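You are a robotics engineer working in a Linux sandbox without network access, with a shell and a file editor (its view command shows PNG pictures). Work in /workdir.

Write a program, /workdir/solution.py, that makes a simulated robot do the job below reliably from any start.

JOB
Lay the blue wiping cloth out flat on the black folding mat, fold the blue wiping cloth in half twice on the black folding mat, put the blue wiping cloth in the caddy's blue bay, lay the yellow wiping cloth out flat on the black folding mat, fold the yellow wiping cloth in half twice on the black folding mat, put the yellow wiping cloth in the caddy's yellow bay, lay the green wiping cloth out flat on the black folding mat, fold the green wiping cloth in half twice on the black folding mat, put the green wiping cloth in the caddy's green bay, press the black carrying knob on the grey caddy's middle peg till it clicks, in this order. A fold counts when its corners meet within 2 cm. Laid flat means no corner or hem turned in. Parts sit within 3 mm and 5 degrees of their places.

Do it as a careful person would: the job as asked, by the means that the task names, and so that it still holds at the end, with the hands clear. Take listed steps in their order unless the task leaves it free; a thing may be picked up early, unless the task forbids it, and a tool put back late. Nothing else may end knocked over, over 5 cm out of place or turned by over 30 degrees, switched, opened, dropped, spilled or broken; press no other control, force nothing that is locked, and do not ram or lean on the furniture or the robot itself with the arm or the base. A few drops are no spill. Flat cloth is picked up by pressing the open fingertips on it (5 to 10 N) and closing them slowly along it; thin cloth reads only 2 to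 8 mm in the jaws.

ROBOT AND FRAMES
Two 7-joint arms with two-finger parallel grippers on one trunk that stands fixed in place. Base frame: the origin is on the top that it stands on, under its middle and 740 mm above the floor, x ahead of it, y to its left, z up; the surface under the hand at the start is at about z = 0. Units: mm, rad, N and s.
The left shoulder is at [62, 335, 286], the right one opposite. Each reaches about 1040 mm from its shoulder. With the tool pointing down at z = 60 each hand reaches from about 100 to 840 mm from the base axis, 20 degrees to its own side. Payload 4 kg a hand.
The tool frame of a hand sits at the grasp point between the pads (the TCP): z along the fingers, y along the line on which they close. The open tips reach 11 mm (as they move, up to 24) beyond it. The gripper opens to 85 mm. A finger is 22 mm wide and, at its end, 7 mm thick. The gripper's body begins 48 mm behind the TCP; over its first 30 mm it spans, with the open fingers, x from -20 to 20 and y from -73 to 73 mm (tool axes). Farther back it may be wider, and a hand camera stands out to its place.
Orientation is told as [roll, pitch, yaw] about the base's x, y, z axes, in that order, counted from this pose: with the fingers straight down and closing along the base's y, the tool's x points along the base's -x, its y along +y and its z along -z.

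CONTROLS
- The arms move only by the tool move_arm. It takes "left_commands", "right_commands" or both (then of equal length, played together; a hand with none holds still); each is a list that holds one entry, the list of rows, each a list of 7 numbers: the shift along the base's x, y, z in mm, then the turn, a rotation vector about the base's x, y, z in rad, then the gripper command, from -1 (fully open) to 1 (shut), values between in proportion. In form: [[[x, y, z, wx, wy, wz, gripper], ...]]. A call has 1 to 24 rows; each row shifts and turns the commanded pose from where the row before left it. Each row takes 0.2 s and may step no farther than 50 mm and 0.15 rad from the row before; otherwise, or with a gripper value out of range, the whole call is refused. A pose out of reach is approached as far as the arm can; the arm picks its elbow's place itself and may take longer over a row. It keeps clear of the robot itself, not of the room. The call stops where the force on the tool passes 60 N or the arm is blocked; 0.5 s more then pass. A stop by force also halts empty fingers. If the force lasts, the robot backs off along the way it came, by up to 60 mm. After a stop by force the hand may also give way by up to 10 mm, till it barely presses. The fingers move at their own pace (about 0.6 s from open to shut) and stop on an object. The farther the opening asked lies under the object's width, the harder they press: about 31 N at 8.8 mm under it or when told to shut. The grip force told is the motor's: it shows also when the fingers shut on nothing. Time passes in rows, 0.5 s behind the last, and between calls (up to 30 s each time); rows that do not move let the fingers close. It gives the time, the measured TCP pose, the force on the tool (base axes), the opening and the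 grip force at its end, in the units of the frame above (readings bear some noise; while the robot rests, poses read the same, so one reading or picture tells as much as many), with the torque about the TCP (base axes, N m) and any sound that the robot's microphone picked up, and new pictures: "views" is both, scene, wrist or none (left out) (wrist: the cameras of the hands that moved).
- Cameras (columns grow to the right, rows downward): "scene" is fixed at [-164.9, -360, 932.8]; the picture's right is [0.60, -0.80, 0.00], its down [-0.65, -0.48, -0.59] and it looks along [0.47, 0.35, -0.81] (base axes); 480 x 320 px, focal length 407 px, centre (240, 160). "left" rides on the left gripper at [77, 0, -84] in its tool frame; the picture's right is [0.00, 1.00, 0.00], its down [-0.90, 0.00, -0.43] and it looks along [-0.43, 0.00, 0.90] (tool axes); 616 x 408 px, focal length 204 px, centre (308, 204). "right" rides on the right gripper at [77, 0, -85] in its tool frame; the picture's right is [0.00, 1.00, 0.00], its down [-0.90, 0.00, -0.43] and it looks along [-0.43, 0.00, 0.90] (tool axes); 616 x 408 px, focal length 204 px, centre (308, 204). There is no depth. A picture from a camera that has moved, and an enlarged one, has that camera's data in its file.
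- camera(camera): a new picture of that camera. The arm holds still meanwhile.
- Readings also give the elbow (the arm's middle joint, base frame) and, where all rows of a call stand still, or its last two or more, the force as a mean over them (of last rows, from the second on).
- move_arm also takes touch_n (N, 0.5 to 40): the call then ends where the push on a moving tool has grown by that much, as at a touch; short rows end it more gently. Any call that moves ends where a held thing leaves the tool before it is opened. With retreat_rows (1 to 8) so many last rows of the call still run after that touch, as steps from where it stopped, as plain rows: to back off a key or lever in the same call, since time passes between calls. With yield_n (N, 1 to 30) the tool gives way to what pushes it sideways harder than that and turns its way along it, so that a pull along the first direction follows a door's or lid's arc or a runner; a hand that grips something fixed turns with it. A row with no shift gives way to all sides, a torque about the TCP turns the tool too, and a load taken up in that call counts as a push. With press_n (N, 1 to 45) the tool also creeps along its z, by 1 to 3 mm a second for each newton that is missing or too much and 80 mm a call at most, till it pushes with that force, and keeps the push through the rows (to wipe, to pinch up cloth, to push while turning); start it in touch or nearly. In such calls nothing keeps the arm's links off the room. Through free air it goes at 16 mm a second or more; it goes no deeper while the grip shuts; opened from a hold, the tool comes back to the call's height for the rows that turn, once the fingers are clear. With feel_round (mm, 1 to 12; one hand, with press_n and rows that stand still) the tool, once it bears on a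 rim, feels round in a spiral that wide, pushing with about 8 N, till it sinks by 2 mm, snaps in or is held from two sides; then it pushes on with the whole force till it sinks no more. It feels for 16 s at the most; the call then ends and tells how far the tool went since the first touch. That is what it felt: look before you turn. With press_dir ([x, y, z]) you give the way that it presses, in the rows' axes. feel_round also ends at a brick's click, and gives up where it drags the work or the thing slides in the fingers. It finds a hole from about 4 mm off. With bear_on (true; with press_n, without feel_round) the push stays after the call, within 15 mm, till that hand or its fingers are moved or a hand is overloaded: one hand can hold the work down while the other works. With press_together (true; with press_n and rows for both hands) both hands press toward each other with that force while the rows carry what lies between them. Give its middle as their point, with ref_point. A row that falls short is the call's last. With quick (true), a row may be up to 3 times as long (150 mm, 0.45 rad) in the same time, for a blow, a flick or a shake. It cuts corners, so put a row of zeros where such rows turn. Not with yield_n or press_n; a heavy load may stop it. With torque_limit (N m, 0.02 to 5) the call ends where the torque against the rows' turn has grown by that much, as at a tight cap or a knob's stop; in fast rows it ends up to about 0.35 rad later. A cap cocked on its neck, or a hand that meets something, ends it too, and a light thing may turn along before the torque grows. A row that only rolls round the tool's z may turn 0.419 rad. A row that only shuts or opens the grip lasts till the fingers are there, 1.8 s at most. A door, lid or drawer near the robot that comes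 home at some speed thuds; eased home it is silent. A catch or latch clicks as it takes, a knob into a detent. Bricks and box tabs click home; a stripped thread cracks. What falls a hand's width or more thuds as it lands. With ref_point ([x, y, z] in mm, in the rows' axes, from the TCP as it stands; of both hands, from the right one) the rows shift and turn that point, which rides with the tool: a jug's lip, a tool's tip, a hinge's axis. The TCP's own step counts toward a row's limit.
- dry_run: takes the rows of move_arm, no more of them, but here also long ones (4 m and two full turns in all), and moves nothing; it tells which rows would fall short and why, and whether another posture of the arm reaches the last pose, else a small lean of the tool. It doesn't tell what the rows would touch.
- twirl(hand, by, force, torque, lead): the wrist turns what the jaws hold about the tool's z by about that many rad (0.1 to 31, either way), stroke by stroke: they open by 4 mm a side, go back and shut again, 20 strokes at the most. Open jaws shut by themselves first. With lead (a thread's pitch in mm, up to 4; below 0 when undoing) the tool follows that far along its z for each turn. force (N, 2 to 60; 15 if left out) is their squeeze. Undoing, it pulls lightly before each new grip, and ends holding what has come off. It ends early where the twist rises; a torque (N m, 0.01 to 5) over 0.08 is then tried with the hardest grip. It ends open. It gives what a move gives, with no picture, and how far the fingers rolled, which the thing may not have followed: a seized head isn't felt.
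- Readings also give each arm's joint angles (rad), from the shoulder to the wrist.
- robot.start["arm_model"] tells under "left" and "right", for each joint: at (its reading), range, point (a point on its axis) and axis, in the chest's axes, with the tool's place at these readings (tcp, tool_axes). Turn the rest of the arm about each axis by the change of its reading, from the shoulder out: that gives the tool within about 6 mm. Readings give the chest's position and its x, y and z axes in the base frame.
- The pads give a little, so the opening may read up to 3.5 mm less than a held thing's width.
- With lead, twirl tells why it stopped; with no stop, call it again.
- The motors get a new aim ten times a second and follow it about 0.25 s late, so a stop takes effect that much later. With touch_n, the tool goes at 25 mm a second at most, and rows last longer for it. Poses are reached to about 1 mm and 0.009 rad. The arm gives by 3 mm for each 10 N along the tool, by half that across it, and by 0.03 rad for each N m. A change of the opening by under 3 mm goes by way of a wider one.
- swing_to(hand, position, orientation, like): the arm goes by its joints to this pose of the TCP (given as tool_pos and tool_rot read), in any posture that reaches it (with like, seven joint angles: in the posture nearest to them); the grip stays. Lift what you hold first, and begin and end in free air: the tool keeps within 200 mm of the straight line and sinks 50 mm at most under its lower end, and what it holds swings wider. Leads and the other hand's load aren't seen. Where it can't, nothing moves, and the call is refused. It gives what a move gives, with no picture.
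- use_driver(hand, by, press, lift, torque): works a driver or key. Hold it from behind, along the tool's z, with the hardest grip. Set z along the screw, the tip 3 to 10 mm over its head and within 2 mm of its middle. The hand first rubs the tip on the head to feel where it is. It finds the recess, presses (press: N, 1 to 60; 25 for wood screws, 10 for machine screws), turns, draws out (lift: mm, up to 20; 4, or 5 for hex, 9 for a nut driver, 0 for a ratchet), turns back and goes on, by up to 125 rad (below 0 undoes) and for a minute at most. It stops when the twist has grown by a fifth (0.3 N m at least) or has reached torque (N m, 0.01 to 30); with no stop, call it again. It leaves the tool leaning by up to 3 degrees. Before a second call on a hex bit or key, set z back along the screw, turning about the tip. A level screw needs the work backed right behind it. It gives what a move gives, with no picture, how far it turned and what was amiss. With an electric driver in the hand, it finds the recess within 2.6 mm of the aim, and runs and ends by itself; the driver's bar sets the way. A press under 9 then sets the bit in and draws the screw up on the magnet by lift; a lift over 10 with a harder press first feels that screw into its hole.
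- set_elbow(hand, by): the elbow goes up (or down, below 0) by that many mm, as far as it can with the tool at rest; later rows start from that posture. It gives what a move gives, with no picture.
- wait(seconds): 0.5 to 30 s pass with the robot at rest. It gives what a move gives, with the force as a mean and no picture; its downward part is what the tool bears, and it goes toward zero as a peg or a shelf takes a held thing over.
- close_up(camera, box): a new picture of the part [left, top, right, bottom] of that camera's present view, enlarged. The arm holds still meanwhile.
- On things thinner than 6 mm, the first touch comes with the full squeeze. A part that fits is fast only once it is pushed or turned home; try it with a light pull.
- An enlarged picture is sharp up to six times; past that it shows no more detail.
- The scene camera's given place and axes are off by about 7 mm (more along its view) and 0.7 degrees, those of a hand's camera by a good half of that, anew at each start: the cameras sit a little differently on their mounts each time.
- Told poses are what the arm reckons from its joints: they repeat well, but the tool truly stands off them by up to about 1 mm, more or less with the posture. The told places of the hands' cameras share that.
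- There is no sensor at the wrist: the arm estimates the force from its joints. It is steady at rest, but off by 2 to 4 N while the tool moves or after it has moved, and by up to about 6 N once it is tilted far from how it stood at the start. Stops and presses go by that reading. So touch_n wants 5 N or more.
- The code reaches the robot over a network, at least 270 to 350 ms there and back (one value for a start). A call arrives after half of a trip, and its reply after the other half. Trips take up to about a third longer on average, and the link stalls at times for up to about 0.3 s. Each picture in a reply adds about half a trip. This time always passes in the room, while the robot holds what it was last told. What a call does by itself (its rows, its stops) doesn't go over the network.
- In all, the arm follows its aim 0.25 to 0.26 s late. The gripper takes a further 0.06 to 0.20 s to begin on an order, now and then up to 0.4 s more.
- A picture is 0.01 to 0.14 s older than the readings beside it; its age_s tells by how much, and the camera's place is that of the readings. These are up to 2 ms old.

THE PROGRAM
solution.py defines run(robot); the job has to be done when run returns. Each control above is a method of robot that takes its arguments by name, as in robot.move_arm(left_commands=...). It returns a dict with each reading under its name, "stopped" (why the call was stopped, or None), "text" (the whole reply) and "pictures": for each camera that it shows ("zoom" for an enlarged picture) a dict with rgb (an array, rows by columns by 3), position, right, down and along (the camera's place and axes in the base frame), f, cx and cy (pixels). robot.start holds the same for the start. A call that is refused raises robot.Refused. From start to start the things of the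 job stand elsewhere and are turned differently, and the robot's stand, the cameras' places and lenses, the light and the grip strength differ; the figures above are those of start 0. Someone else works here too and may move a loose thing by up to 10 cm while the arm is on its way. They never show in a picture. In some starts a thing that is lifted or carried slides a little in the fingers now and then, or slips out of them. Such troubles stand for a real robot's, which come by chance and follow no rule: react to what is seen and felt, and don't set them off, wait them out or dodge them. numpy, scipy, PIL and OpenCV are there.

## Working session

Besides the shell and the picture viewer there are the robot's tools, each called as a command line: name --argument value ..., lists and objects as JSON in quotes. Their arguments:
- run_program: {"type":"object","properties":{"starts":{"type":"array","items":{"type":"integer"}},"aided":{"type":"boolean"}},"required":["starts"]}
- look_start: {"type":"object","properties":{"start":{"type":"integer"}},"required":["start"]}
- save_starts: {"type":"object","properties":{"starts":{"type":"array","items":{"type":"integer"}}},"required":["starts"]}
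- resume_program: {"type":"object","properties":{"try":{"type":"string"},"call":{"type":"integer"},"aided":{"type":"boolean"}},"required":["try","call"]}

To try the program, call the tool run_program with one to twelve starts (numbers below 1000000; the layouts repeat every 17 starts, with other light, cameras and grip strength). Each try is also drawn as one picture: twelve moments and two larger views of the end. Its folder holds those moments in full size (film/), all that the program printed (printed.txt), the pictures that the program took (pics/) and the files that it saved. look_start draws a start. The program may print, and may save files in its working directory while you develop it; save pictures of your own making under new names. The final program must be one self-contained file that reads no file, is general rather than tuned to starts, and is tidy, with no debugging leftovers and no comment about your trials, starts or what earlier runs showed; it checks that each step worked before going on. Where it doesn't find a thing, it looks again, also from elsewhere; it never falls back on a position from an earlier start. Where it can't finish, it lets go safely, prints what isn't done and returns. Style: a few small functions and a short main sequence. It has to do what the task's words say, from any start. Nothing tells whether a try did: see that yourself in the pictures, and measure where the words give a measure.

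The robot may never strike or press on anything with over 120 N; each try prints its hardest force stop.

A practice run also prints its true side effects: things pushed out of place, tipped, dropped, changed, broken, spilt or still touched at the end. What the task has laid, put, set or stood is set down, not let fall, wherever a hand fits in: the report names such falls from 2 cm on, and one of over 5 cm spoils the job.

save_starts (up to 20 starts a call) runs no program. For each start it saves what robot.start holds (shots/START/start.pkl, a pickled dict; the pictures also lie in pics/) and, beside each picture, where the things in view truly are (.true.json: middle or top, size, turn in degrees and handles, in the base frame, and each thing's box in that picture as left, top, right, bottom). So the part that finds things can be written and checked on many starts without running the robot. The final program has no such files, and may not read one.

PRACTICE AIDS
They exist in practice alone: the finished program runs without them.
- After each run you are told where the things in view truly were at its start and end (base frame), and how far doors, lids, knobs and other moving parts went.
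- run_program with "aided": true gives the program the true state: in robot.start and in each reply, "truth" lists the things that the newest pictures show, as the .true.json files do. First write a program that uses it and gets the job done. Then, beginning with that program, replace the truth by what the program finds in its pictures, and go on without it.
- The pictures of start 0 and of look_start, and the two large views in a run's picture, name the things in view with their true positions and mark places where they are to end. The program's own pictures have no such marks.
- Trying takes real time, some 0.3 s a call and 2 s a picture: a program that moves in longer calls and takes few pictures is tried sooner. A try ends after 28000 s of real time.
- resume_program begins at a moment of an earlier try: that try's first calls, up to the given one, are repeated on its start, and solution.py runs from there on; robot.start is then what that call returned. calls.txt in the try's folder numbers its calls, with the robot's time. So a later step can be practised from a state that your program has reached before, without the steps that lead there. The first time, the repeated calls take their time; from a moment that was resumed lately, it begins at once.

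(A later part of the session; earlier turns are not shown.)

run_program --starts '[34,35,36,37,38,39,42,43,44,46,48,49]' --aided true

```text
start 34: the program ran to its end; ended at 1620 s after 587 calls; force stops 0; side effects: none; picture: runs/091_start34/film.png
truly, at the start (base frame, mm): blue wiping cloth middle [311.0, -80.0, 17.0], its own corners [[380.0, 11.0, 3.0], [357.0, -106.0, 3.0], [292.0, -200.0, 23.0], [257.0, -51.0, 3.0]], 40% lying open; black folding mat top [360.0, -95.0, 2.0], turned -90.0 degrees; caddy's blue bay top [278.0, 165.0, 4.0], turned -90.0 degrees; yellow wiping cloth middle [267.0, -376.0, 16.0], its own corners [[228.0, -382.0, 1.0], [260.0, -469.0, 2.0], [338.0, -311.0, 1.0], [189.0, -277.0, 3.0]], 41% lying open; caddy's yellow bay top [278.0, 330.0, 4.0], turned -90.0 degrees; green wiping cloth middle [505.0, -386.0, 14.0], its own corners [[393.0, -314.0, 1.0], [535.0, -343.0, 1.0], [596.0, -387.0, 1.0], [523.0, -507.0, 7.0]], 40% lying open; caddy's green bay top [443.0, 165.0, 4.0], turned -90.0 degrees; black carrying knob middle [511.0, 359.0, 29.0], turned -4.0 degrees; hairnet box middle [670.0, -460.0, 35.0], turned -87.0 degrees; hand paste tin middle [670.0, -260.0, 30.0], turned -90.0 degrees; grey caddy middle [360.0, 248.0, 27.0], turned -90.0 degrees; glove box middle [670.0, 140.0, 30.0], turned -93.0 degrees; swab box middle [670.0, -70.0, 23.0], turned -91.0 degrees
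truly, at the end (base frame, mm): blue wiping cloth middle [284.0, 164.0, 8.0], its own corners [[349.0, 216.0, 9.0], [338.0, 222.0, 13.0], [339.0, 221.0, 6.0], [332.0, 218.0, 20.0]], 27% lying open; black folding mat top [360.0, -95.0, 2.0], turned -90.0 degrees; caddy's blue bay top [278.0, 165.0, 4.0], turned -90.0 degrees; yellow wiping cloth middle [293.0, 330.0, 8.0], its own corners [[357.0, 379.0, 10.0], [349.0, 383.0, 10.0], [355.0, 380.0, 5.0], [357.0, 379.0, 6.0]], 25% lying open; caddy's yellow bay top [278.0, 330.0, 4.0], turned -90.0 degrees; green wiping cloth middle [365.0, -101.0, 12.0], its own corners [[385.0, -33.0, 4.0], [459.0, -42.0, 3.0], [335.0, -85.0, 3.0], [319.0, -49.0, 7.0]], 34% lying open; caddy's green bay top [443.0, 165.0, 4.0], turned -90.0 degrees; black carrying knob middle [510.0, 359.0, 29.0], turned -4.0 degrees; grey caddy middle [360.0, 248.0, 27.0], turned -90.0 degrees; swab box middle [670.0, -70.0, 23.0], turned -91.0 degrees; glove box middle [670.0, 140.0, 30.0], turned -93.0 degrees

start 35: the program ran to its end; ended at 1515 s after 547 calls; force stops 0; side effects: none; picture: runs/091_start35/film.png
truly, at the start (base frame, mm): blue wiping cloth middle [320.0, -89.0, 16.0], its own corners [[371.0, 7.0, 3.0], [373.0, -112.0, 3.0], [341.0, -197.0, 3.0], [272.0, -44.0, 3.0]], 39% lying open; black folding mat top [360.0, -95.0, 2.0], turned -90.0 degrees; caddy's blue bay top [278.0, 165.0, 4.0], turned -90.0 degrees; yellow wiping cloth middle [267.0, -334.0, 15.0], its own corners [[207.0, -348.0, 19.0], [225.0, -423.0, 1.0], [404.0, -295.0, 3.0], [227.0, -215.0, 5.0]], 47% lying open; caddy's yellow bay top [278.0, 330.0, 4.0], turned -90.0 degrees; green wiping cloth middle [524.0, -372.0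, 15.0], its own corners [[413.0, -299.0, 1.0], [554.0, -318.0, 1.0], [620.0, -348.0, 1.0], [540.0, -496.0, 4.0]], 41% lying open; caddy's green bay top [443.0, 165.0, 4.0], turned -90.0 degrees; black carrying knob middle [480.0, 316.0, 29.0], turned -41.0 degrees; glove box middle [670.0, 140.0, 30.0], turned -93.0 degrees; swab box middle [670.0, -70.0, 23.0], turned -91.0 degrees; grey caddy middle [360.0, 248.0, 27.0], turned -90.0 degrees; hairnet box middle [670.0, -460.0, 35.0], turned -87.0 degrees; hand paste tin middle [670.0, -260.0, 30.0], turned -90.0 degrees
truly, at the end (base frame, mm): blue wiping cloth middle [279.0, 167.0, 7.0], its own corners [[340.0, 221.0, 6.0], [335.0, 222.0, 5.0], [326.0, 223.0, 19.0], [334.0, 220.0, 18.0]], 28% lying open; black folding mat top [360.0, -95.0, 2.0], turned -90.0 degrees; caddy's blue bay top [277.0, 166.0, 4.0], turned -90.0 degrees; yellow wiping cloth middle [347.0, -85.0, 6.0], its own corners [[247.0, 21.0, 3.0], [261.0, -188.0, 24.0], [469.0, -189.0, 22.0], [446.0, 32.0, 11.0]], 88% lying open; caddy's yellow bay top [278.0, 331.0, 4.0], turned -90.0 degrees; green wiping cloth middle [525.0, -372.0, 15.0], its own corners [[416.0, -294.0, 1.0], [554.0, -318.0, 1.0], [620.0, -348.0, 1.0], [540.0, -496.0, 4.0]], 41% lying open; caddy's green bay top [442.0, 166.0, 4.0], turned -90.0 degrees; black carrying knob middle [480.0, 316.0, 29.0], turned -41.0 degrees; grey caddy middle [360.0, 248.0, 27.0], turned -90.0 degrees; glove box middle [670.0, 140.0, 30.0], turned -93.0 degrees; swab box middle [670.0, -70.0, 23.0], turned -91.0 degrees

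start 36: the program ran to its end; ended at 1504 s after 579 calls; force stops 0; side effects: none; picture: runs/091_start36/film.png
truly, at the start (base frame, mm): blue wiping cloth middle [280.0, -46.0, 16.0], its own corners [[321.0, 49.0, 3.0], [348.0, -71.0, 3.0], [271.0, -175.0, 3.0], [228.0, -1.0, 3.0]], 44% lying open; black folding mat top [310.0, -95.0, 2.0], turned -90.0 degrees; caddy's blue bay top [228.0, 165.0, 4.0], turned -90.0 degrees; yellow wiping cloth middle [206.0, -341.0, 14.0], its own corners [[164.0, -367.0, 1.0], [208.0, -448.0, 1.0], [286.0, -234.0, 3.0], [117.0, -258.0, 1.0]], 42% lying open; caddy's yellow bay top [228.0, 330.0, 4.0], turned -90.0 degrees; green wiping cloth middle [438.0, -369.0, 21.0], its own corners [[358.0, -324.0, 1.0], [479.0, -340.0, 1.0], [525.0, -390.0, 1.0], [451.0, -471.0, 9.0]], 28% lying open; caddy's green bay top [393.0, 165.0, 4.0], turned -90.0 degrees; black carrying knob middle [403.0, 284.0, 29.0], turned 61.0 degrees; glove box middle [620.0, 140.0, 30.0], turned -93.0 degrees; hand paste tin middle [620.0, -260.0, 30.0], turned -90.0 degrees; swab box middle [620.0, -70.0, 23.0], turned -91.0 degrees; hairnet box middle [620.0, -460.0, 35.0], turned -87.0 degrees; grey caddy middle [310.0, 248.0, 27.0], turned -90.0 degrees
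truly, at the end (base frame, mm): blue wiping cloth middle [338.0, -87.0, 5.0], its own corners [[463.0, -200.0, 13.0], [455.0, 28.0, 9.0], [224.0, 30.0, 17.0], [222.0, -207.0, 11.0]], 94% lying open; black folding mat top [310.0, -95.0, 2.0], turned -90.0 degrees; yellow wiping cloth middle [206.0, -341.0, 13.0], its own corners [[164.0, -367.0, 1.0], [208.0, -448.0, 1.0], [299.0, -234.0, 4.0], [117.0, -258.0, 1.0]], 43% lying open; green wiping cloth middle [438.0, -369.0, 21.0], its own corners [[358.0, -324.0, 1.0], [479.0, -340.0, 1.0], [525.0, -390.0, 1.0], [451.0, -471.0, 9.0]], 28% lying open; caddy's green bay top [393.0, 165.0, 4.0], turned -90.0 degrees; black carrying knob middle [403.0, 284.0, 29.0], turned 61.0 degrees; grey caddy middle [310.0, 248.0, 27.0], turned -90.0 degrees; glove box middle [620.0, 140.0, 30.0], turned -93.0 degrees; swab box middle [620.0, -70.0, 23.0], turned -91.0 degrees; hand paste tin middle [620.0, -260.0, 30.0], turned -90.0 degrees

start 37: the program ran to its end; ended at 1376 s after 506 calls; force stops 0; side effects: none; picture: runs/091_start37/film.png
truly, at the start (base frame, mm): blue wiping cloth middle [322.0, -119.0, 16.0], its own corners [[384.0, -26.0, 3.0], [365.0, -140.0, 3.0], [355.0, -238.0, 11.0], [269.0, -97.0, 3.0]], 41% lying open; black folding mat top [360.0, -95.0, 2.0], turned -90.0 degrees; caddy's blue bay top [278.0, 165.0, 4.0], turned -90.0 degrees; yellow wiping cloth middle [280.0, -384.0, 17.0], its own corners [[225.0, -385.0, 19.0], [236.0, -473.0, 1.0], [383.0, -318.0, 1.0], [223.0, -278.0, 1.0]], 41% lying open; caddy's yellow bay top [278.0, 330.0, 4.0], turned -90.0 degrees; green wiping cloth middle [486.0, -381.0, 21.0], its own corners [[454.0, -296.0, 1.0], [549.0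, -347.0, 1.0], [562.0, -432.0, 1.0], [461.0, -483.0, 9.0]], 29% lying open; caddy's green bay top [443.0, 165.0, 4.0], turned -90.0 degrees; black carrying knob middle [442.0, 233.0, 29.0], turned 84.0 degrees; grey caddy middle [360.0, 248.0, 27.0], turned -90.0 degrees; hairnet box middle [670.0, -460.0, 35.0], turned -87.0 degrees; swab box middle [670.0, -70.0, 23.0], turned -91.0 degrees; glove box middle [670.0, 140.0, 30.0], turned -93.0 degrees; hand paste tin middle [670.0, -260.0, 30.0], turned -90.0 degrees
truly, at the end (base frame, mm): blue wiping cloth middle [281.0, 168.0, 7.0], its own corners [[335.0, 227.0, 15.0], [338.0, 222.0, 5.0], [341.0, 222.0, 5.0], [343.0, 222.0, 10.0]], 27% lying open; black folding mat top [360.0, -95.0, 2.0], turned -90.0 degrees; caddy's blue bay top [278.0, 165.0, 4.0], turned -90.0 degrees; yellow wiping cloth middle [279.0, 334.0, 7.0], its own corners [[340.0, 390.0, 6.0], [337.0, 391.0, 9.0], [335.0, 394.0, 8.0], [335.0, 390.0, 5.0]], 27% lying open; caddy's yellow bay top [278.0, 330.0, 4.0], turned -90.0 degrees; green wiping cloth middle [434.0, 167.0, 9.0], its own corners [[485.0, 227.0, 24.0], [491.0, 217.0, 11.0], [492.0, 219.0, 13.0], [488.0, 226.0, 5.0]], 25% lying open; caddy's green bay top [443.0, 165.0, 4.0], turned -90.0 degrees; black carrying knob middle [442.0, 233.0, 29.0], turned 84.0 degrees; grey caddy middle [360.0, 248.0, 27.0], turned -90.0 degrees; hairnet box middle [670.0, -460.0, 35.0], turned -87.0 degrees; hand paste tin middle [670.0, -260.0, 30.0], turned -90.0 degrees
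Stopped: the knob could not be picked up. Not done: pressing the knob on.

start 38: the program ran to its end; ended at 1298 s after 483 calls; force stops 0; side effects: none; picture: runs/091_start38/film.png
truly, at the start (base frame, mm): blue wiping cloth middle [321.0, -76.0, 17.0], its own corners [[392.0, 8.0, 3.0], [364.0, -102.0, 3.0], [343.0, -204.0, 13.0], [273.0, -27.0, 3.0]], 40% lying open; black folding mat top [360.0, -95.0, 2.0], turned -90.0 degrees; caddy's blue bay top [278.0, 165.0, 4.0], turned -90.0 degrees; yellow wiping cloth middle [217.0, -337.0, 19.0], its own corners [[188.0, -364.0, 1.0], [214.0, -433.0, 18.0], [307.0, -278.0, 1.0], [160.0, -270.0, 3.0]], 32% lying open; caddy's yellow bay top [278.0, 330.0, 4.0], turned -90.0 degrees; green wiping cloth middle [513.0, -357.0, 15.0], its own corners [[385.0, -339.0, 1.0], [531.0, -296.0, 1.0], [593.0, -326.0, 1.0], [586.0, -456.0, 8.0]], 40% lying open; caddy's green bay top [443.0, 165.0, 4.0], turned -90.0 degrees; black carrying knob middle [472.0, 371.0, 29.0], turned -171.0 degrees; hand paste tin middle [670.0, -260.0, 30.0], turned -90.0 degrees; hairnet box middle [670.0, -460.0, 35.0], turned -87.0 degrees; grey caddy middle [360.0, 248.0, 27.0], turned -90.0 degrees; glove box middle [670.0, 140.0, 30.0], turned -93.0 degrees; swab box middle [670.0, -70.0, 23.0], turned -91.0 degrees
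truly, at the end (base frame, mm): blue wiping cloth middle [284.0, 175.0, 8.0], its own corners [[343.0, 237.0, 5.0], [343.0, 221.0, 7.0], [351.0, 216.0, 6.0], [344.0, 236.0, 5.0]], 28% lying open; black folding mat top [360.0, -95.0, 2.0], turned -90.0 degrees; caddy's blue bay top [278.0, 165.0, 4.0], turned -90.0 degrees; yellow wiping cloth middle [273.0, 327.0, 7.0], its own corners [[334.0, 372.0, 12.0], [329.0, 374.0, 13.0], [330.0, 385.0, 5.0], [331.0, 384.0, 7.0]], 27% lying open; caddy's yellow bay top [278.0, 330.0, 4.0], turned -90.0 degrees; green wiping cloth middle [434.0, 163.0, 7.0], its own corners [[489.0, 224.0, 5.0], [486.0, 227.0, 5.0], [486.0, 227.0, 11.0], [483.0, 217.0, 17.0]], 26% lying open; caddy's green bay top [443.0, 165.0, 4.0], turned -90.0 degrees; black carrying knob middle [360.0, 248.0, 63.0], turned -170.0 degrees; hairnet box middle [670.0, -460.0, 35.0], turned -87.0 degrees; grey caddy middle [360.0, 248.0, 27.0], turned -90.0 degrees; hand paste tin middle [670.0, -260.0, 30.0], turned -90.0 degrees; glove box middle [670.0, 140.0, 30.0], turned -93.0 degrees

start 39: the program ran to its end; ended at 1539 s after 549 calls; force stops 0; side effects: none; picture: runs/091_start39/film.png
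truly, at the start (base frame, mm): blue wiping cloth middle [339.0, -49.0, 17.0], its own corners [[345.0, 41.0, 3.0], [382.0, -77.0, 3.0], [373.0, -162.0, 11.0], [297.0, -19.0, 4.0]], 42% lying open; black folding mat top [360.0, -95.0, 2.0], turned -90.0 degrees; caddy's blue bay top [278.0, 165.0, 4.0], turned -90.0 degrees; yellow wiping cloth middle [246.0, -372.0, 23.0], its own corners [[181.0, -368.0, 5.0], [192.0, -438.0, 6.0], [364.0, -379.0, 1.0], [238.0, -269.0, 1.0]], 33% lying open; caddy's yellow bay top [278.0, 330.0, 4.0], turned -90.0 degrees; green wiping cloth middle [506.0, -396.0, 17.0], its own corners [[432.0, -331.0, 23.0], [527.0, -343.0, 1.0], [599.0, -369.0, 1.0], [562.0, -504.0, 7.0]], 36% lying open; caddy's green bay top [443.0, 165.0, 4.0], turned -90.0 degrees; black carrying knob middle [405.0, 313.0, 29.0], turned -152.0 degrees; grey caddy middle [360.0, 248.0, 27.0], turned -90.0 degrees; hand paste tin middle [670.0, -260.0, 30.0], turned -90.0 degrees; glove box middle [670.0, 140.0, 30.0], turned -93.0 degrees; hairnet box middle [670.0, -460.0, 35.0], turned -87.0 degrees; swab box middle [670.0, -70.0, 23.0], turned -91.0 degrees
truly, at the end (base frame, mm): blue wiping cloth middle [280.0, 158.0, 10.0], its own corners [[346.0, 207.0, 9.0], [342.0, 210.0, 10.0], [287.0, 207.0, 5.0], [343.0, 209.0, 8.0]], 25% lying open; black folding mat top [360.0, -95.0, 2.0], turned -90.0 degrees; caddy's blue bay top [278.0, 165.0, 4.0], turned -90.0 degrees; yellow wiping cloth middle [353.0, -101.0, 14.0], its own corners [[239.0, -130.0, 12.0], [304.0, -81.0, 3.0], [353.0, -15.0, 7.0], [291.0, -106.0, 13.0]], 31% lying open; caddy's yellow bay top [278.0, 330.0, 4.0], turned -90.0 degrees; green wiping cloth middle [506.0, -396.0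, 17.0], its own corners [[432.0, -331.0, 23.0], [527.0, -343.0, 1.0], [599.0, -369.0, 1.0], [562.0, -504.0, 7.0]], 36% lying open; caddy's green bay top [443.0, 165.0, 4.0], turned -90.0 degrees; black carrying knob middle [405.0, 313.0, 29.0], turned -152.0 degrees; grey caddy middle [360.0, 248.0, 27.0], turned -90.0 degrees; swab box middle [670.0, -70.0, 23.0], turned -91.0 degrees; glove box middle [670.0, 140.0, 30.0], turned -93.0 degrees

start 42: the program ran to its end; ended at 1508 s after 575 calls; force stops 1, the hardest at 60 N; side effects: none; picture: runs/091_start42/film.png
truly, at the start (base frame, mm): blue wiping cloth middle [361.0, -55.0, 16.0], its own corners [[411.0, 36.0, 3.0], [421.0, -78.0, 3.0], [356.0, -182.0, 3.0], [312.0, -21.0, 3.0]], 44% lying open; black folding mat top [360.0, -95.0, 2.0], turned -90.0 degrees; caddy's blue bay top [278.0, 165.0, 4.0], turned -90.0 degrees; yellow wiping cloth middle [262.0, -342.0, 20.0], its own corners [[208.0, -341.0, 13.0], [224.0, -433.0, 9.0], [354.0, -282.0, 1.0], [231.0, -246.0, 1.0]], 35% lying open; caddy's yellow bay top [278.0, 330.0, 4.0], turned -90.0 degrees; green wiping cloth middle [489.0, -428.0, 15.0], its own corners [[395.0, -331.0, 2.0], [531.0, -386.0, 1.0], [581.0, -450.0, 1.0], [477.0, -552.0, 5.0]], 41% lying open; caddy's green bay top [443.0, 165.0, 4.0], turned -90.0 degrees; black carrying knob middle [510.0, 385.0, 29.0], turned -56.0 degrees; grey caddy middle [360.0, 248.0, 27.0], turned -90.0 degrees; hand paste tin middle [670.0, -260.0, 30.0], turned -90.0 degrees; hairnet box middle [670.0, -460.0, 35.0], turned -87.0 degrees; glove box middle [670.0, 140.0, 30.0], turned -93.0 degrees; swab box middle [670.0, -70.0, 23.0], turned -91.0 degrees
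truly, at the end (base frame, mm): blue wiping cloth middle [276.0, 161.0, 7.0], its own corners [[330.0, 220.0, 18.0], [328.0, 220.0, 5.0], [343.0, 214.0, 5.0], [324.0, 216.0, 5.0]], 28% lying open; black folding mat top [360.0, -95.0, 2.0], turned -90.0 degrees; caddy's blue bay top [278.0, 165.0, 4.0], turned -90.0 degrees; yellow wiping cloth middle [272.0, 329.0, 9.0], its own corners [[332.0, 380.0, 13.0], [310.0, 389.0, 13.0], [338.0, 383.0, 5.0], [331.0, 388.0, 5.0]], 25% lying open; caddy's yellow bay top [278.0, 330.0, 4.0], turned -90.0 degrees; green wiping cloth middle [368.0, -94.0, 4.0], its own corners [[487.0, 30.0, 3.0], [473.0, -199.0, 12.0], [248.0, -216.0, 3.0], [251.0, 29.0, 3.0]], 98% lying open; caddy's green bay top [443.0, 165.0, 4.0], turned -90.0 degrees; black carrying knob middle [510.0, 385.0, 29.0], turned -56.0 degrees; grey caddy middle [360.0, 248.0, 27.0], turned -90.0 degrees; glove box middle [670.0, 140.0, 30.0], turned -93.0 degrees; swab box middle [670.0, -70.0, 23.0], turned -91.0 degrees

start 43: the program ran to its end; ended at 1095 s after 393 calls; force stops 0; side effects: none; picture: runs/091_start43/film.png
truly, at the start (base frame, mm): blue wiping cloth middle [348.0, -61.0, 18.0], its own corners [[416.0, 16.0, 3.0], [400.0, -90.0, 3.0], [339.0, -179.0, 9.0], [314.0, -16.0, 3.0]], 39% lying open; black folding mat top [360.0, -95.0, 2.0], turned -90.0 degrees; caddy's blue bay top [278.0, 165.0, 4.0], turned -90.0 degrees; yellow wiping cloth middle [266.0, -385.0, 14.0], its own corners [[183.0, -419.0, 16.0], [220.0, -466.0, 1.0], [388.0, -343.0, 1.0], [211.0, -273.0, 1.0]], 42% lying open; caddy's yellow bay top [278.0, 330.0, 4.0], turned -90.0 degrees; green wiping cloth middle [461.0, -359.0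, 18.0], its own corners [[383.0, -287.0, 31.0], [505.0, -300.0, 1.0], [546.0, -341.0, 1.0], [501.0, -475.0, 5.0]], 34% lying open; caddy's green bay top [443.0, 165.0, 4.0], turned -90.0 degrees; black carrying knob middle [424.0, 351.0, 29.0], turned 86.0 degrees; grey caddy middle [360.0, 248.0, 27.0], turned -90.0 degrees; glove box middle [670.0, 140.0, 30.0], turned -93.0 degrees; hand paste tin middle [670.0, -260.0, 30.0], turned -90.0 degrees; swab box middle [670.0, -70.0, 23.0], turned -91.0 degrees; hairnet box middle [670.0, -460.0, 35.0], turned -87.0 degrees
truly, at the end (base frame, mm): blue wiping cloth middle [282.0, 169.0, 7.0], its own corners [[341.0, 225.0, 10.0], [343.0, 221.0, 6.0], [347.0, 220.0, 6.0], [340.0, 220.0, 5.0]], 27% lying open; black folding mat top [360.0, -95.0, 2.0], turned -90.0 degrees; caddy's blue bay top [278.0, 164.0, 4.0], turned -90.0 degrees; yellow wiping cloth middle [274.0, 339.0, 7.0], its own corners [[337.0, 384.0, 9.0], [326.0, 390.0, 10.0], [336.0, 398.0, 5.0], [337.0, 397.0, 6.0]], 28% lying open; caddy's yellow bay top [277.0, 329.0, 4.0], turned -90.0 degrees; green wiping cloth middle [451.0, 167.0, 7.0], its own corners [[499.0, 231.0, 9.0], [503.0, 222.0, 8.0], [508.0, 199.0, 5.0], [507.0, 228.0, 8.0]], 26% lying open; caddy's green bay top [443.0, 164.0, 4.0], turned -90.0 degrees; black carrying knob middle [360.0, 247.0, 63.0], turned 87.0 degrees; hairnet box middle [670.0, -460.0, 35.0], turned -87.0 degrees; grey caddy middle [360.0, 247.0, 27.0], turned -90.0 degrees; hand paste tin middle [670.0, -260.0, 30.0], turned -90.0 degrees; glove box middle [670.0, 140.0, 30.0], turned -93.0 degrees

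start 44: the program ran to its end; ended at 1515 s after 558 calls; force stops 0; side effects: none; picture: runs/091_start44/film.png
truly, at the start (base frame, mm): blue wiping cloth middle [326.0, -63.0, 16.0], its own corners [[389.0, 8.0, 3.0], [378.0, -103.0, 3.0], [307.0, -188.0, 3.0], [291.0, -23.0, 5.0]], 41% lying open; black folding mat top [360.0, -95.0, 2.0], turned -90.0 degrees; caddy's blue bay top [278.0, 165.0, 4.0], turned -90.0 degrees; yellow wiping cloth middle [253.0, -357.0, 15.0], its own corners [[184.0, -376.0, 25.0], [223.0, -452.0, 1.0], [373.0, -290.0, 2.0], [204.0, -260.0, 1.0]], 42% lying open; caddy's yellow bay top [278.0, 330.0, 4.0], turned -90.0 degrees; green wiping cloth middle [505.0, -365.0, 17.0], its own corners [[393.0, -302.0, 1.0], [545.0, -318.0, 1.0], [592.0, -353.0, 1.0], [546.0, -483.0, 1.0]], 39% lying open; caddy's green bay top [443.0, 165.0, 4.0], turned -90.0 degrees; black carrying knob middle [480.0, 354.0, 29.0], turned 91.0 degrees; hairnet box middle [670.0, -460.0, 35.0], turned -87.0 degrees; grey caddy middle [360.0, 248.0, 27.0], turned -90.0 degrees; hand paste tin middle [670.0, -260.0, 30.0], turned -90.0 degrees; glove box middle [670.0, 140.0, 30.0], turned -93.0 degrees; swab box middle [670.0, -70.0, 23.0], turned -91.0 degrees
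truly, at the end (base frame, mm): blue wiping cloth middle [276.0, 167.0, 7.0], its own corners [[335.0, 222.0, 5.0], [330.0, 221.0, 5.0], [329.0, 226.0, 11.0], [331.0, 225.0, 11.0]], 27% lying open; black folding mat top [360.0, -95.0, 2.0], turned -90.0 degrees; caddy's blue bay top [278.0, 165.0, 4.0], turned -90.0 degrees; yellow wiping cloth middle [277.0, 335.0, 7.0], its own corners [[331.0, 393.0, 19.0], [331.0, 392.0, 5.0], [339.0, 392.0, 5.0], [330.0, 389.0, 16.0]], 27% lying open; caddy's yellow bay top [278.0, 330.0, 4.0], turned -90.0 degrees; green wiping cloth middle [357.0, -87.0, 4.0], its own corners [[245.0, -217.0, 9.0], [271.0, -10.0, 3.0], [467.0, 43.0, 4.0], [473.0, -187.0, 14.0]], 97% lying open; caddy's green bay top [443.0, 165.0, 4.0], turned -90.0 degrees; black carrying knob middle [480.0, 354.0, 29.0], turned 91.0 degrees; grey caddy middle [360.0, 248.0, 27.0], turned -90.0 degrees; glove box middle [670.0, 140.0, 30.0], turned -93.0 degrees; swab box middle [670.0, -70.0, 23.0], turned -91.0 degrees

start 46: the program ran to its end; ended at 1665 s after 596 calls; force stops 0; side effects: none; picture: runs/091_start46/film.png
truly, at the start (base frame, mm): blue wiping cloth middle [322.0, -119.0, 16.0], its own corners [[384.0, -26.0, 3.0], [365.0, -140.0, 3.0], [355.0, -238.0, 11.0], [269.0, -97.0, 3.0]], 41% lying open; black folding mat top [360.0, -95.0, 2.0], turned -90.0 degrees; caddy's blue bay top [278.0, 165.0, 4.0], turned -90.0 degrees; yellow wiping cloth middle [283.0, -373.0, 12.0], its own corners [[241.0, -398.0, 8.0], [246.0, -473.0, 1.0], [379.0, -304.0, 1.0], [217.0, -260.0, 4.0]], 47% lying open; caddy's yellow bay top [278.0, 330.0, 4.0], turned -90.0 degrees; green wiping cloth middle [507.0, -407.0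, 16.0], its own corners [[395.0, -330.0, 1.0], [545.0, -373.0, 1.0], [611.0, -416.0, 1.0], [503.0, -520.0, 6.0]], 39% lying open; caddy's green bay top [443.0, 165.0, 4.0], turned -90.0 degrees; black carrying knob middle [417.0, 306.0, 29.0], turned 75.0 degrees; glove box middle [670.0, 140.0, 30.0], turned -93.0 degrees; swab box middle [670.0, -70.0, 23.0], turned -91.0 degrees; hand paste tin middle [670.0, -260.0, 30.0], turned -90.0 degrees; grey caddy middle [360.0, 248.0, 27.0], turned -90.0 degrees; hairnet box middle [670.0, -460.0, 35.0], turned -87.0 degrees
truly, at the end (base frame, mm): blue wiping cloth middle [280.0, 167.0, 7.0], its own corners [[337.0, 227.0, 8.0], [334.0, 225.0, 5.0], [340.0, 223.0, 5.0], [340.0, 223.0, 6.0]], 26% lying open; black folding mat top [360.0, -95.0, 2.0], turned -90.0 degrees; caddy's blue bay top [278.0, 165.0, 4.0], turned -90.0 degrees; yellow wiping cloth middle [280.0, 325.0, 7.0], its own corners [[340.0, 382.0, 10.0], [335.0, 382.0, 10.0], [337.0, 382.0, 5.0], [338.0, 380.0, 6.0]], 26% lying open; caddy's yellow bay top [278.0, 330.0, 4.0], turned -90.0 degrees; green wiping cloth middle [367.0, -109.0, 13.0], its own corners [[368.0, -17.0, 3.0], [263.0, -125.0, 7.0], [296.0, -148.0, 3.0], [415.0, -55.0, 7.0]], 32% lying open; caddy's green bay top [443.0, 165.0, 4.0], turned -90.0 degrees; black carrying knob middle [417.0, 306.0, 29.0], turned 75.0 degrees; grey caddy middle [360.0, 248.0, 27.0], turned -90.0 degrees; glove box middle [670.0, 140.0, 30.0], turned -93.0 degrees; swab box middle [670.0, -70.0, 23.0], turned -91.0 degrees

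start 48: the program ran to its end; ended at 1502 s after 539 calls; force stops 0; side effects: none; picture: runs/091_start48/film.png
truly, at the start (base frame, mm): blue wiping cloth middle [319.0, -78.0, 17.0], its own corners [[386.0, 1.0, 3.0], [354.0, -95.0, 3.0], [305.0, -214.0, 31.0], [276.0, -33.0, 3.0]], 40% lying open; black folding mat top [310.0, -95.0, 2.0], turned -90.0 degrees; caddy's blue bay top [228.0, 165.0, 4.0], turned -90.0 degrees; yellow wiping cloth middle [195.0, -398.0, 15.0], its own corners [[142.0, -400.0, 20.0], [166.0, -466.0, 1.0], [321.0, -356.0, 1.0], [161.0, -288.0, 2.0]], 39% lying open; caddy's yellow bay top [228.0, 330.0, 4.0], turned -90.0 degrees; green wiping cloth middle [449.0, -397.0, 16.0], its own corners [[330.0, -329.0, 1.0], [484.0, -328.0, 1.0], [545.0, -393.0, 1.0], [457.0, -519.0, 7.0]], 41% lying open; caddy's green bay top [393.0, 165.0, 4.0], turned -90.0 degrees; black carrying knob middle [490.0, 304.0, 26.0], turned -108.0 degrees; hand paste tin middle [620.0, -260.0, 30.0], turned -90.0 degrees; hairnet box middle [620.0, -460.0, 35.0], turned -87.0 degrees; glove box middle [620.0, 140.0, 30.0], turned -93.0 degrees; swab box middle [620.0, -70.0, 23.0], turned -91.0 degrees; grey caddy middle [310.0, 248.0, 27.0], turned -90.0 degrees
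truly, at the end (base frame, mm): blue wiping cloth middle [225.0, 164.0, 7.0], its own corners [[278.0, 223.0, 21.0], [282.0, 221.0, 12.0], [287.0, 218.0, 8.0], [275.0, 220.0, 5.0]], 26% lying open; black folding mat top [310.0, -95.0, 2.0], turned -90.0 degrees; caddy's blue bay top [228.0, 165.0, 4.0], turned -90.0 degrees; yellow wiping cloth middle [228.0, 332.0, 7.0], its own corners [[283.0, 391.0, 13.0], [277.0, 392.0, 9.0], [286.0, 389.0, 8.0], [287.0, 386.0, 12.0]], 26% lying open; caddy's yellow bay top [228.0, 330.0, 4.0], turned -90.0 degrees; green wiping cloth middle [338.0, -85.0, 3.0], its own corners [[217.0, -204.0, 3.0], [216.0, 37.0, 8.0], [462.0, 39.0, 6.0], [458.0, -208.0, 3.0]], 100% lying open; caddy's green bay top [393.0, 165.0, 4.0], turned -90.0 degrees; black carrying knob middle [490.0, 304.0, 26.0], turned -108.0 degrees; grey caddy middle [310.0, 248.0, 27.0], turned -90.0 degrees; glove box middle [620.0, 140.0, 30.0], turned -93.0 degrees; swab box middle [620.0, -70.0, 23.0], turned -91.0 degrees; hand paste tin middle [620.0, -260.0, 30.0], turned -90.0 degrees

start 49: the program ran to its end; ended at 1288 s after 472 calls; force stops 0; side effects: none; picture: runs/091_start49/film.png
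truly, at the start (base frame, mm): blue wiping cloth middle [356.0, -57.0, 18.0], its own corners [[413.0, 34.0, 3.0], [431.0, -84.0, 3.0], [382.0, -93.0, 12.0], [320.0, -31.0, 3.0]], 34% lying open; black folding mat top [360.0, -95.0, 2.0], turned -90.0 degrees; caddy's blue bay top [278.0, 165.0, 4.0], turned -90.0 degrees; yellow wiping cloth middle [276.0, -395.0, 16.0], its own corners [[226.0, -404.0, 10.0], [245.0, -495.0, 7.0], [409.0, -354.0, 2.0], [220.0, -290.0, 1.0]], 45% lying open; caddy's yellow bay top [278.0, 330.0, 4.0], turned -90.0 degrees; green wiping cloth middle [484.0, -408.0, 18.0], its own corners [[420.0, -322.0, 20.0], [528.0, -356.0, 1.0], [576.0, -426.0, 1.0], [499.0, -522.0, 6.0]], 34% lying open; caddy's green bay top [443.0, 165.0, 4.0], turned -90.0 degrees; black carrying knob middle [409.0, 321.0, 29.0], turned 124.0 degrees; hairnet box middle [670.0, -460.0, 35.0], turned -87.0 degrees; grey caddy middle [360.0, 248.0, 27.0], turned -90.0 degrees; hand paste tin middle [670.0, -260.0, 30.0], turned -90.0 degrees; glove box middle [670.0, 140.0, 30.0], turned -93.0 degrees
truly, at the end (base frame, mm): blue wiping cloth middle [282.0, 162.0, 8.0], its own corners [[346.0, 213.0, 9.0], [328.0, 223.0, 9.0], [315.0, 210.0, 5.0], [347.0, 213.0, 5.0]], 26% lying open; black folding mat top [360.0, -95.0, 2.0], turned -90.0 degrees; caddy's blue bay top [278.0, 165.0, 4.0], turned -90.0 degrees; yellow wiping cloth middle [279.0, 340.0, 8.0], its own corners [[344.0, 384.0, 10.0], [328.0, 389.0, 9.0], [339.0, 404.0, 5.0], [337.0, 403.0, 7.0]], 28% lying open; caddy's yellow bay top [277.0, 330.0, 4.0], turned -90.0 degrees; green wiping cloth middle [447.0, 168.0, 7.0], its own corners [[502.0, 228.0, 5.0], [501.0, 227.0, 7.0], [499.0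, 229.0, 8.0], [503.0, 226.0, 10.0]], 26% lying open; caddy's green bay top [443.0, 165.0, 4.0], turned -90.0 degrees; black carrying knob middle [360.0, 247.0, 63.0], turned 125.0 degrees; hairnet box middle [670.0, -460.0, 35.0], turned -87.0 degrees; grey caddy middle [360.0, 247.0, 27.0], turned -90.0 degrees; hand paste tin middle [670.0, -260.0, 30.0], turned -90.0 degrees; glove box middle [670.0, 140.0, 30.0], turned -93.0 degrees
```

```bash
cd /workdir; python3 dev/t10.py 091 | cut -c1-150; grep -h "EXC\|Error\|leant\|NEAR\|DONE" runs/091*/log.txt | cut -c1-100 | tr '\n' ';'
```

```text
34 #148 p2 b f1=15 g2.4 c2.0 [128,132] 0.94 #190 f2=23(8,1) |  g1.6 c2.4 c=21 u=29 l=20 BAY 17/20 op0.27 z24 [131,128] 0.94 [7.66,-2.61]
34 #255 p2 y f1=6 g2.0 c2.0 [128,130] 0.97 #297 f2=10(0,-2) |  g0.0 g2.4 c2.4 c=14 u=20 l=10 BAY 8/10 op0.25 z27 [140,130] 0.92 [6.43,-2.97]
34 #375 p2 g f1=6 g1.6 c2.0 [129,126] 0.96 #417 f2=9(-5,-4) |  g1.6 c2.4 c=14 u=22 l=22 BAY 14/23 op0.23 z29 [149,128] 0.92 [-13,-2]
34 #502 p2 g f1=7 g2.0 c2.0 [128,126] 0.96 #544 f2=6(0,-2) |  g2.0 c2.4 c=8 u=16 l=20 BAY 17/20 op0.22 z38 [149,135] 0.88 [-14,-5]
35 #144 p2 b f1=8 g2.0 c2.0 [132,128] 0.96 #186 f2=17(-2,-6) |  g2.0 c2.3 c=18 u=40 l=20 BAY 14/19 op0.28 z19 [124,130] 0.95 [-1.32,-1.44]
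35 #284 p2 y f1=10 g2.0 c2.0 [127,129] 0.97 #326 f2=16(0,-2) |  g0.0 g2.3 c2.0 c=26 u=83 l=84 BAY 85/85 op0.28 z36 [144,154] 0.80 [9,11]
37 #99 p2 b f1=7 g1.9 c1.9 [132,128] 0.96 #157 f2=15(-8,0) |  g1.9 c3.0 c=15 u=26 l=13 BAY 9/13 op0.27 z17 [125,129] 0.95 [2.08,0.71]
37 #267 p2 y f1=7 g1.9 c2.2 [131,127] 0.97 #317 f2=8(-3,4) |  g1.9 c3.0 c=8 u=14 l=7 BAY 6/7 op0.27 z16 [125,129] 0.96 [-1.69,0.5]
37 #407 p2 g f1=8 g1.9 c1.9 [129,132] 0.93 #449 f2=18(-0,8) |  g2.2 c3.0 c=20 u=21 l=21 BAY 11/19 op0.25 z25 [133,128] 0.91 [-7.18,4.71]
38 #77 p2 b f1=8 g2.1 c2.1 [129,127] 0.96 #119 f2=10(-0,-2) |  g0.0 g1.6 c2.3 c=18 u=33 l=22 BAY 22/22 op0.28 z28 [131,138] 0.90 [5.51,5.95]
38 #221 p2 y f1=5 g2.1 c2.1 [130,128] 0.96 #263 f2=10(4,1) |  g2.1 c2.3 c=11 u=22 l=15 BAY 13/15 op0.27 z21 [129,135] 0.92 [-4,-9]
38 #402 p2 g f1=6 g2.1 c2.1 [126,128] 0.95 #444 f2=12(0,-0) |  g0.0 g2.1 c2.3 c=13 u=48 l=18 BAY 10/16 op0.26 z17 [135,126] 0.93 [-7.05,-2.86]
39 #106 p2 b f1=18 g2.0 c2.0 [131,130] 0.95 #147 f2=12(5,4) |  g2.0 c2.8 c=11 u=44 l=59 BAY 59/59 op0.25 z28 [128,135] 0.90 [3.99,-7.46]
39 #201 p2 y f1=7 g2.0 c2.0 [129,127] 0.96 #243 f2=9(-1,-4) |  g0.0 g0.0 g2.0 c2.4 c=13 u=19 l=11 FAILED a move was stopped: stopped in row 7 (left 
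39 #341 p2 y f1=13 g2.4 c2.0 [128,130] 0.96 #383 f2=13(5,-0) |  g2.0 c2.0 c=41 u=123 l=91 BAY 92/92 op0.26 z51 [159,144] 0.75 [-9,9]
39 #471 p2 y f1=13 g2.0 c2.0 [130,129] 0.96 #514 f2=14(-2,-9) |  g1.6 c2.4 c=16 u=29 l=16 FAILED a move was stopped: stopped in row 7 (left 
42 #79 p2 b f1=18 g2.0 c2.0 [130,128] 0.95 #121 f2=15(-6,-9) |  g0.0 g2.0 c2.5 c=16 u=25 l=20 BAY 19/19 op0.28 z20 [131,131] 0.94 [-0.5,-6.5]
42 #309 p2 y f1=13 g2.0 c2.0 [128,133] 0.94 #351 f2=30(-8,-10) |  g2.0 c2.8 c=30 u=41 l=30 BAY 28/30 op0.25 z28 [134,126] 0.94 [-6,-3.01]
42 #417 p2 g f1=5 g2.0 c2.0 [128,126] 0.96 #459 f2=7(3,1) |  g0.0 g1.7 c2.5 c=27 u=33 l=53 BAY 58/58 op0.28 z25 [144,122] 0.91 [-4.39,-0.61]
43 #103 p2 b f1=7 g2.0 c2.0 [131,128] 0.96 #145 f2=9(-4,2) |  g2.0 c2.3 c=8 u=22 l=9 BAY 7/9 op0.27 z16 [128,129] 0.94 [1.31,1.62]
43 #201 p2 y f1=16 g2.0 c2.0 [128,128] 0.99 #243 f2=15(-6,-4) |  g1.6 c2.3 c=15 u=18 l=15 BAY 14/15 op0.27 z21 [126,136] 0.95 [-3,7]
43 #316 p2 g f1=9 g2.0 c2.0 [131,129] 0.96 #358 f2=11(-7,0) |  g2.0 c2.3 c=14 u=35 l=33 BAY 32/33 op0.26 z18 [127,126] 0.95 [2.7,1.39]
44 #97 p2 b f1=10 g2.0 c2.0 [129,130] 0.97 #139 f2=8(-2,-1) |  g2.0 c2.4 c=13 u=40 l=10 BAY 7/9 op0.27 z15 [123,128] 0.97 [-2.5,-1]
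44 #205 p2 y f1=10 g2.0 c2.0 [132,127] 0.95 #247 f2=15(2,-4) |  g2.0 c2.4 c=15 u=21 l=17 BAY 9/16 op0.27 z20 [126,127] 0.97 [-0,3.5]
44 #334 p2 g f1=12 g2.4 c2.0 [127,125] 0.97 #376 f2=22(-4,-8) |  g2.0 c2.8 c=24 u=41 l=41 BAY 40/41 op0.27 z23 [142,127] 0.91 [-11,-5]
46 #82 p2 b f1=5 g1.9 c1.9 [132,128] 0.96 #124 f2=7(-1,4) |  g1.9 c2.4 c=8 u=12 l=6 BAY 6/6 op0.26 z20 [125,128] 0.97 [0.56,-0.28]
46 #188 p2 y f1=9 g1.9 c1.9 [130,129] 0.96 #230 f2=9(1,2) |  g2.4 c2.7 c=9 u=17 l=6 BAY 5/6 op0.26 z15 [125,131] 0.96 [0.14,-7.22]
46 #317 p2 g f1=7 g1.9 c1.9 [128,128] 0.97 #359 f2=8(-2,0) |  g1.9 c2.4 c=12 u=32 l=48 BAY 47/47 op0.26 z25 [139,124] 0.95 [-12,3]
46 #518 p2 g f1=28 g1.9 c1.9 [130,127] 0.95 #560 f2=27(-3,15) |  g2.4 c2.4 c=26 u=32 l=29 BAY 28/30 op0.25 z30 [141,125] 0.92 [-12,1]
48 #133 p2 b f1=12 g2.0 c2.0 [130,129] 0.96 #176 f2=19(-4,-4) |  g2.5 c2.5 c=20 u=26 l=17 BAY 12/17 op0.26 z21 [125,131] 0.96 [-2.5,-3.5]
48 #252 p2 y f1=6 g2.0 c2.0 [132,130] 0.96 #294 f2=13(4,7) |  g2.0 c2.5 c=11 u=21 l=12 BAY 11/12 op0.26 z17 [128,127] 0.95 [-1.99,-1.5]
48 #388 p2 g f1=6 g2.0 c2.5 [129,128] 0.95 #430 f2=10(-0,1) |  g2.5 c2.8 c=12 u=37 l=44 BAY 37/44 op0.24 z33 [146,129] 0.91 [-11,2]
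49 #88 p2 b f1=12 g2.2 c2.2 [130,128] 0.95 #130 f2=27(-8,-11) |  g2.5 c3.2 c=27 u=35 l=32 BAY 32/32 op0.26 z22 [127,129] 0.94 [5.42,-5.36]
49 #198 p2 y f1=11 g2.2 c2.5 [129,133] 0.95 #240 f2=17(3,1) |  g2.2 c2.5 c=21 u=28 l=21 BAY 20/21 op0.28 z25 [128,137] 0.94 [0.88,4.35]
49 #394 p2 g f1=9 g2.2 c2.2 [128,128] 0.95 #436 f2=9(2,8) |  g2.9 c2.5 c=8 u=9 l=6 BAY 4/6 op0.26 z15 [125,123] 0.95 [0.95,1.2]
   NEAR [0,-2] [526,54];   NEAR [1,0] [526,54];   NEAR [1,-2] [476,55];   NEAR [0,-2] [528,55];   NEAR [3,2] [525,53];   DONE;   NEAR [-1,-1] [522,52];   TEXT the left upper arm leant on something, up to 40 N;   TEXT the left upper arm leant on something, up to 50 N;   NEAR [-2,1] [526,52];   NEAR [0,-1] [526,55];   DONE;   NEAR [-1,-3] [523,56];   NEAR [0,0] [527,56];   NEAR [-1,1] [476,55];   NEAR [-4,0] [528,57];   DONE;
```

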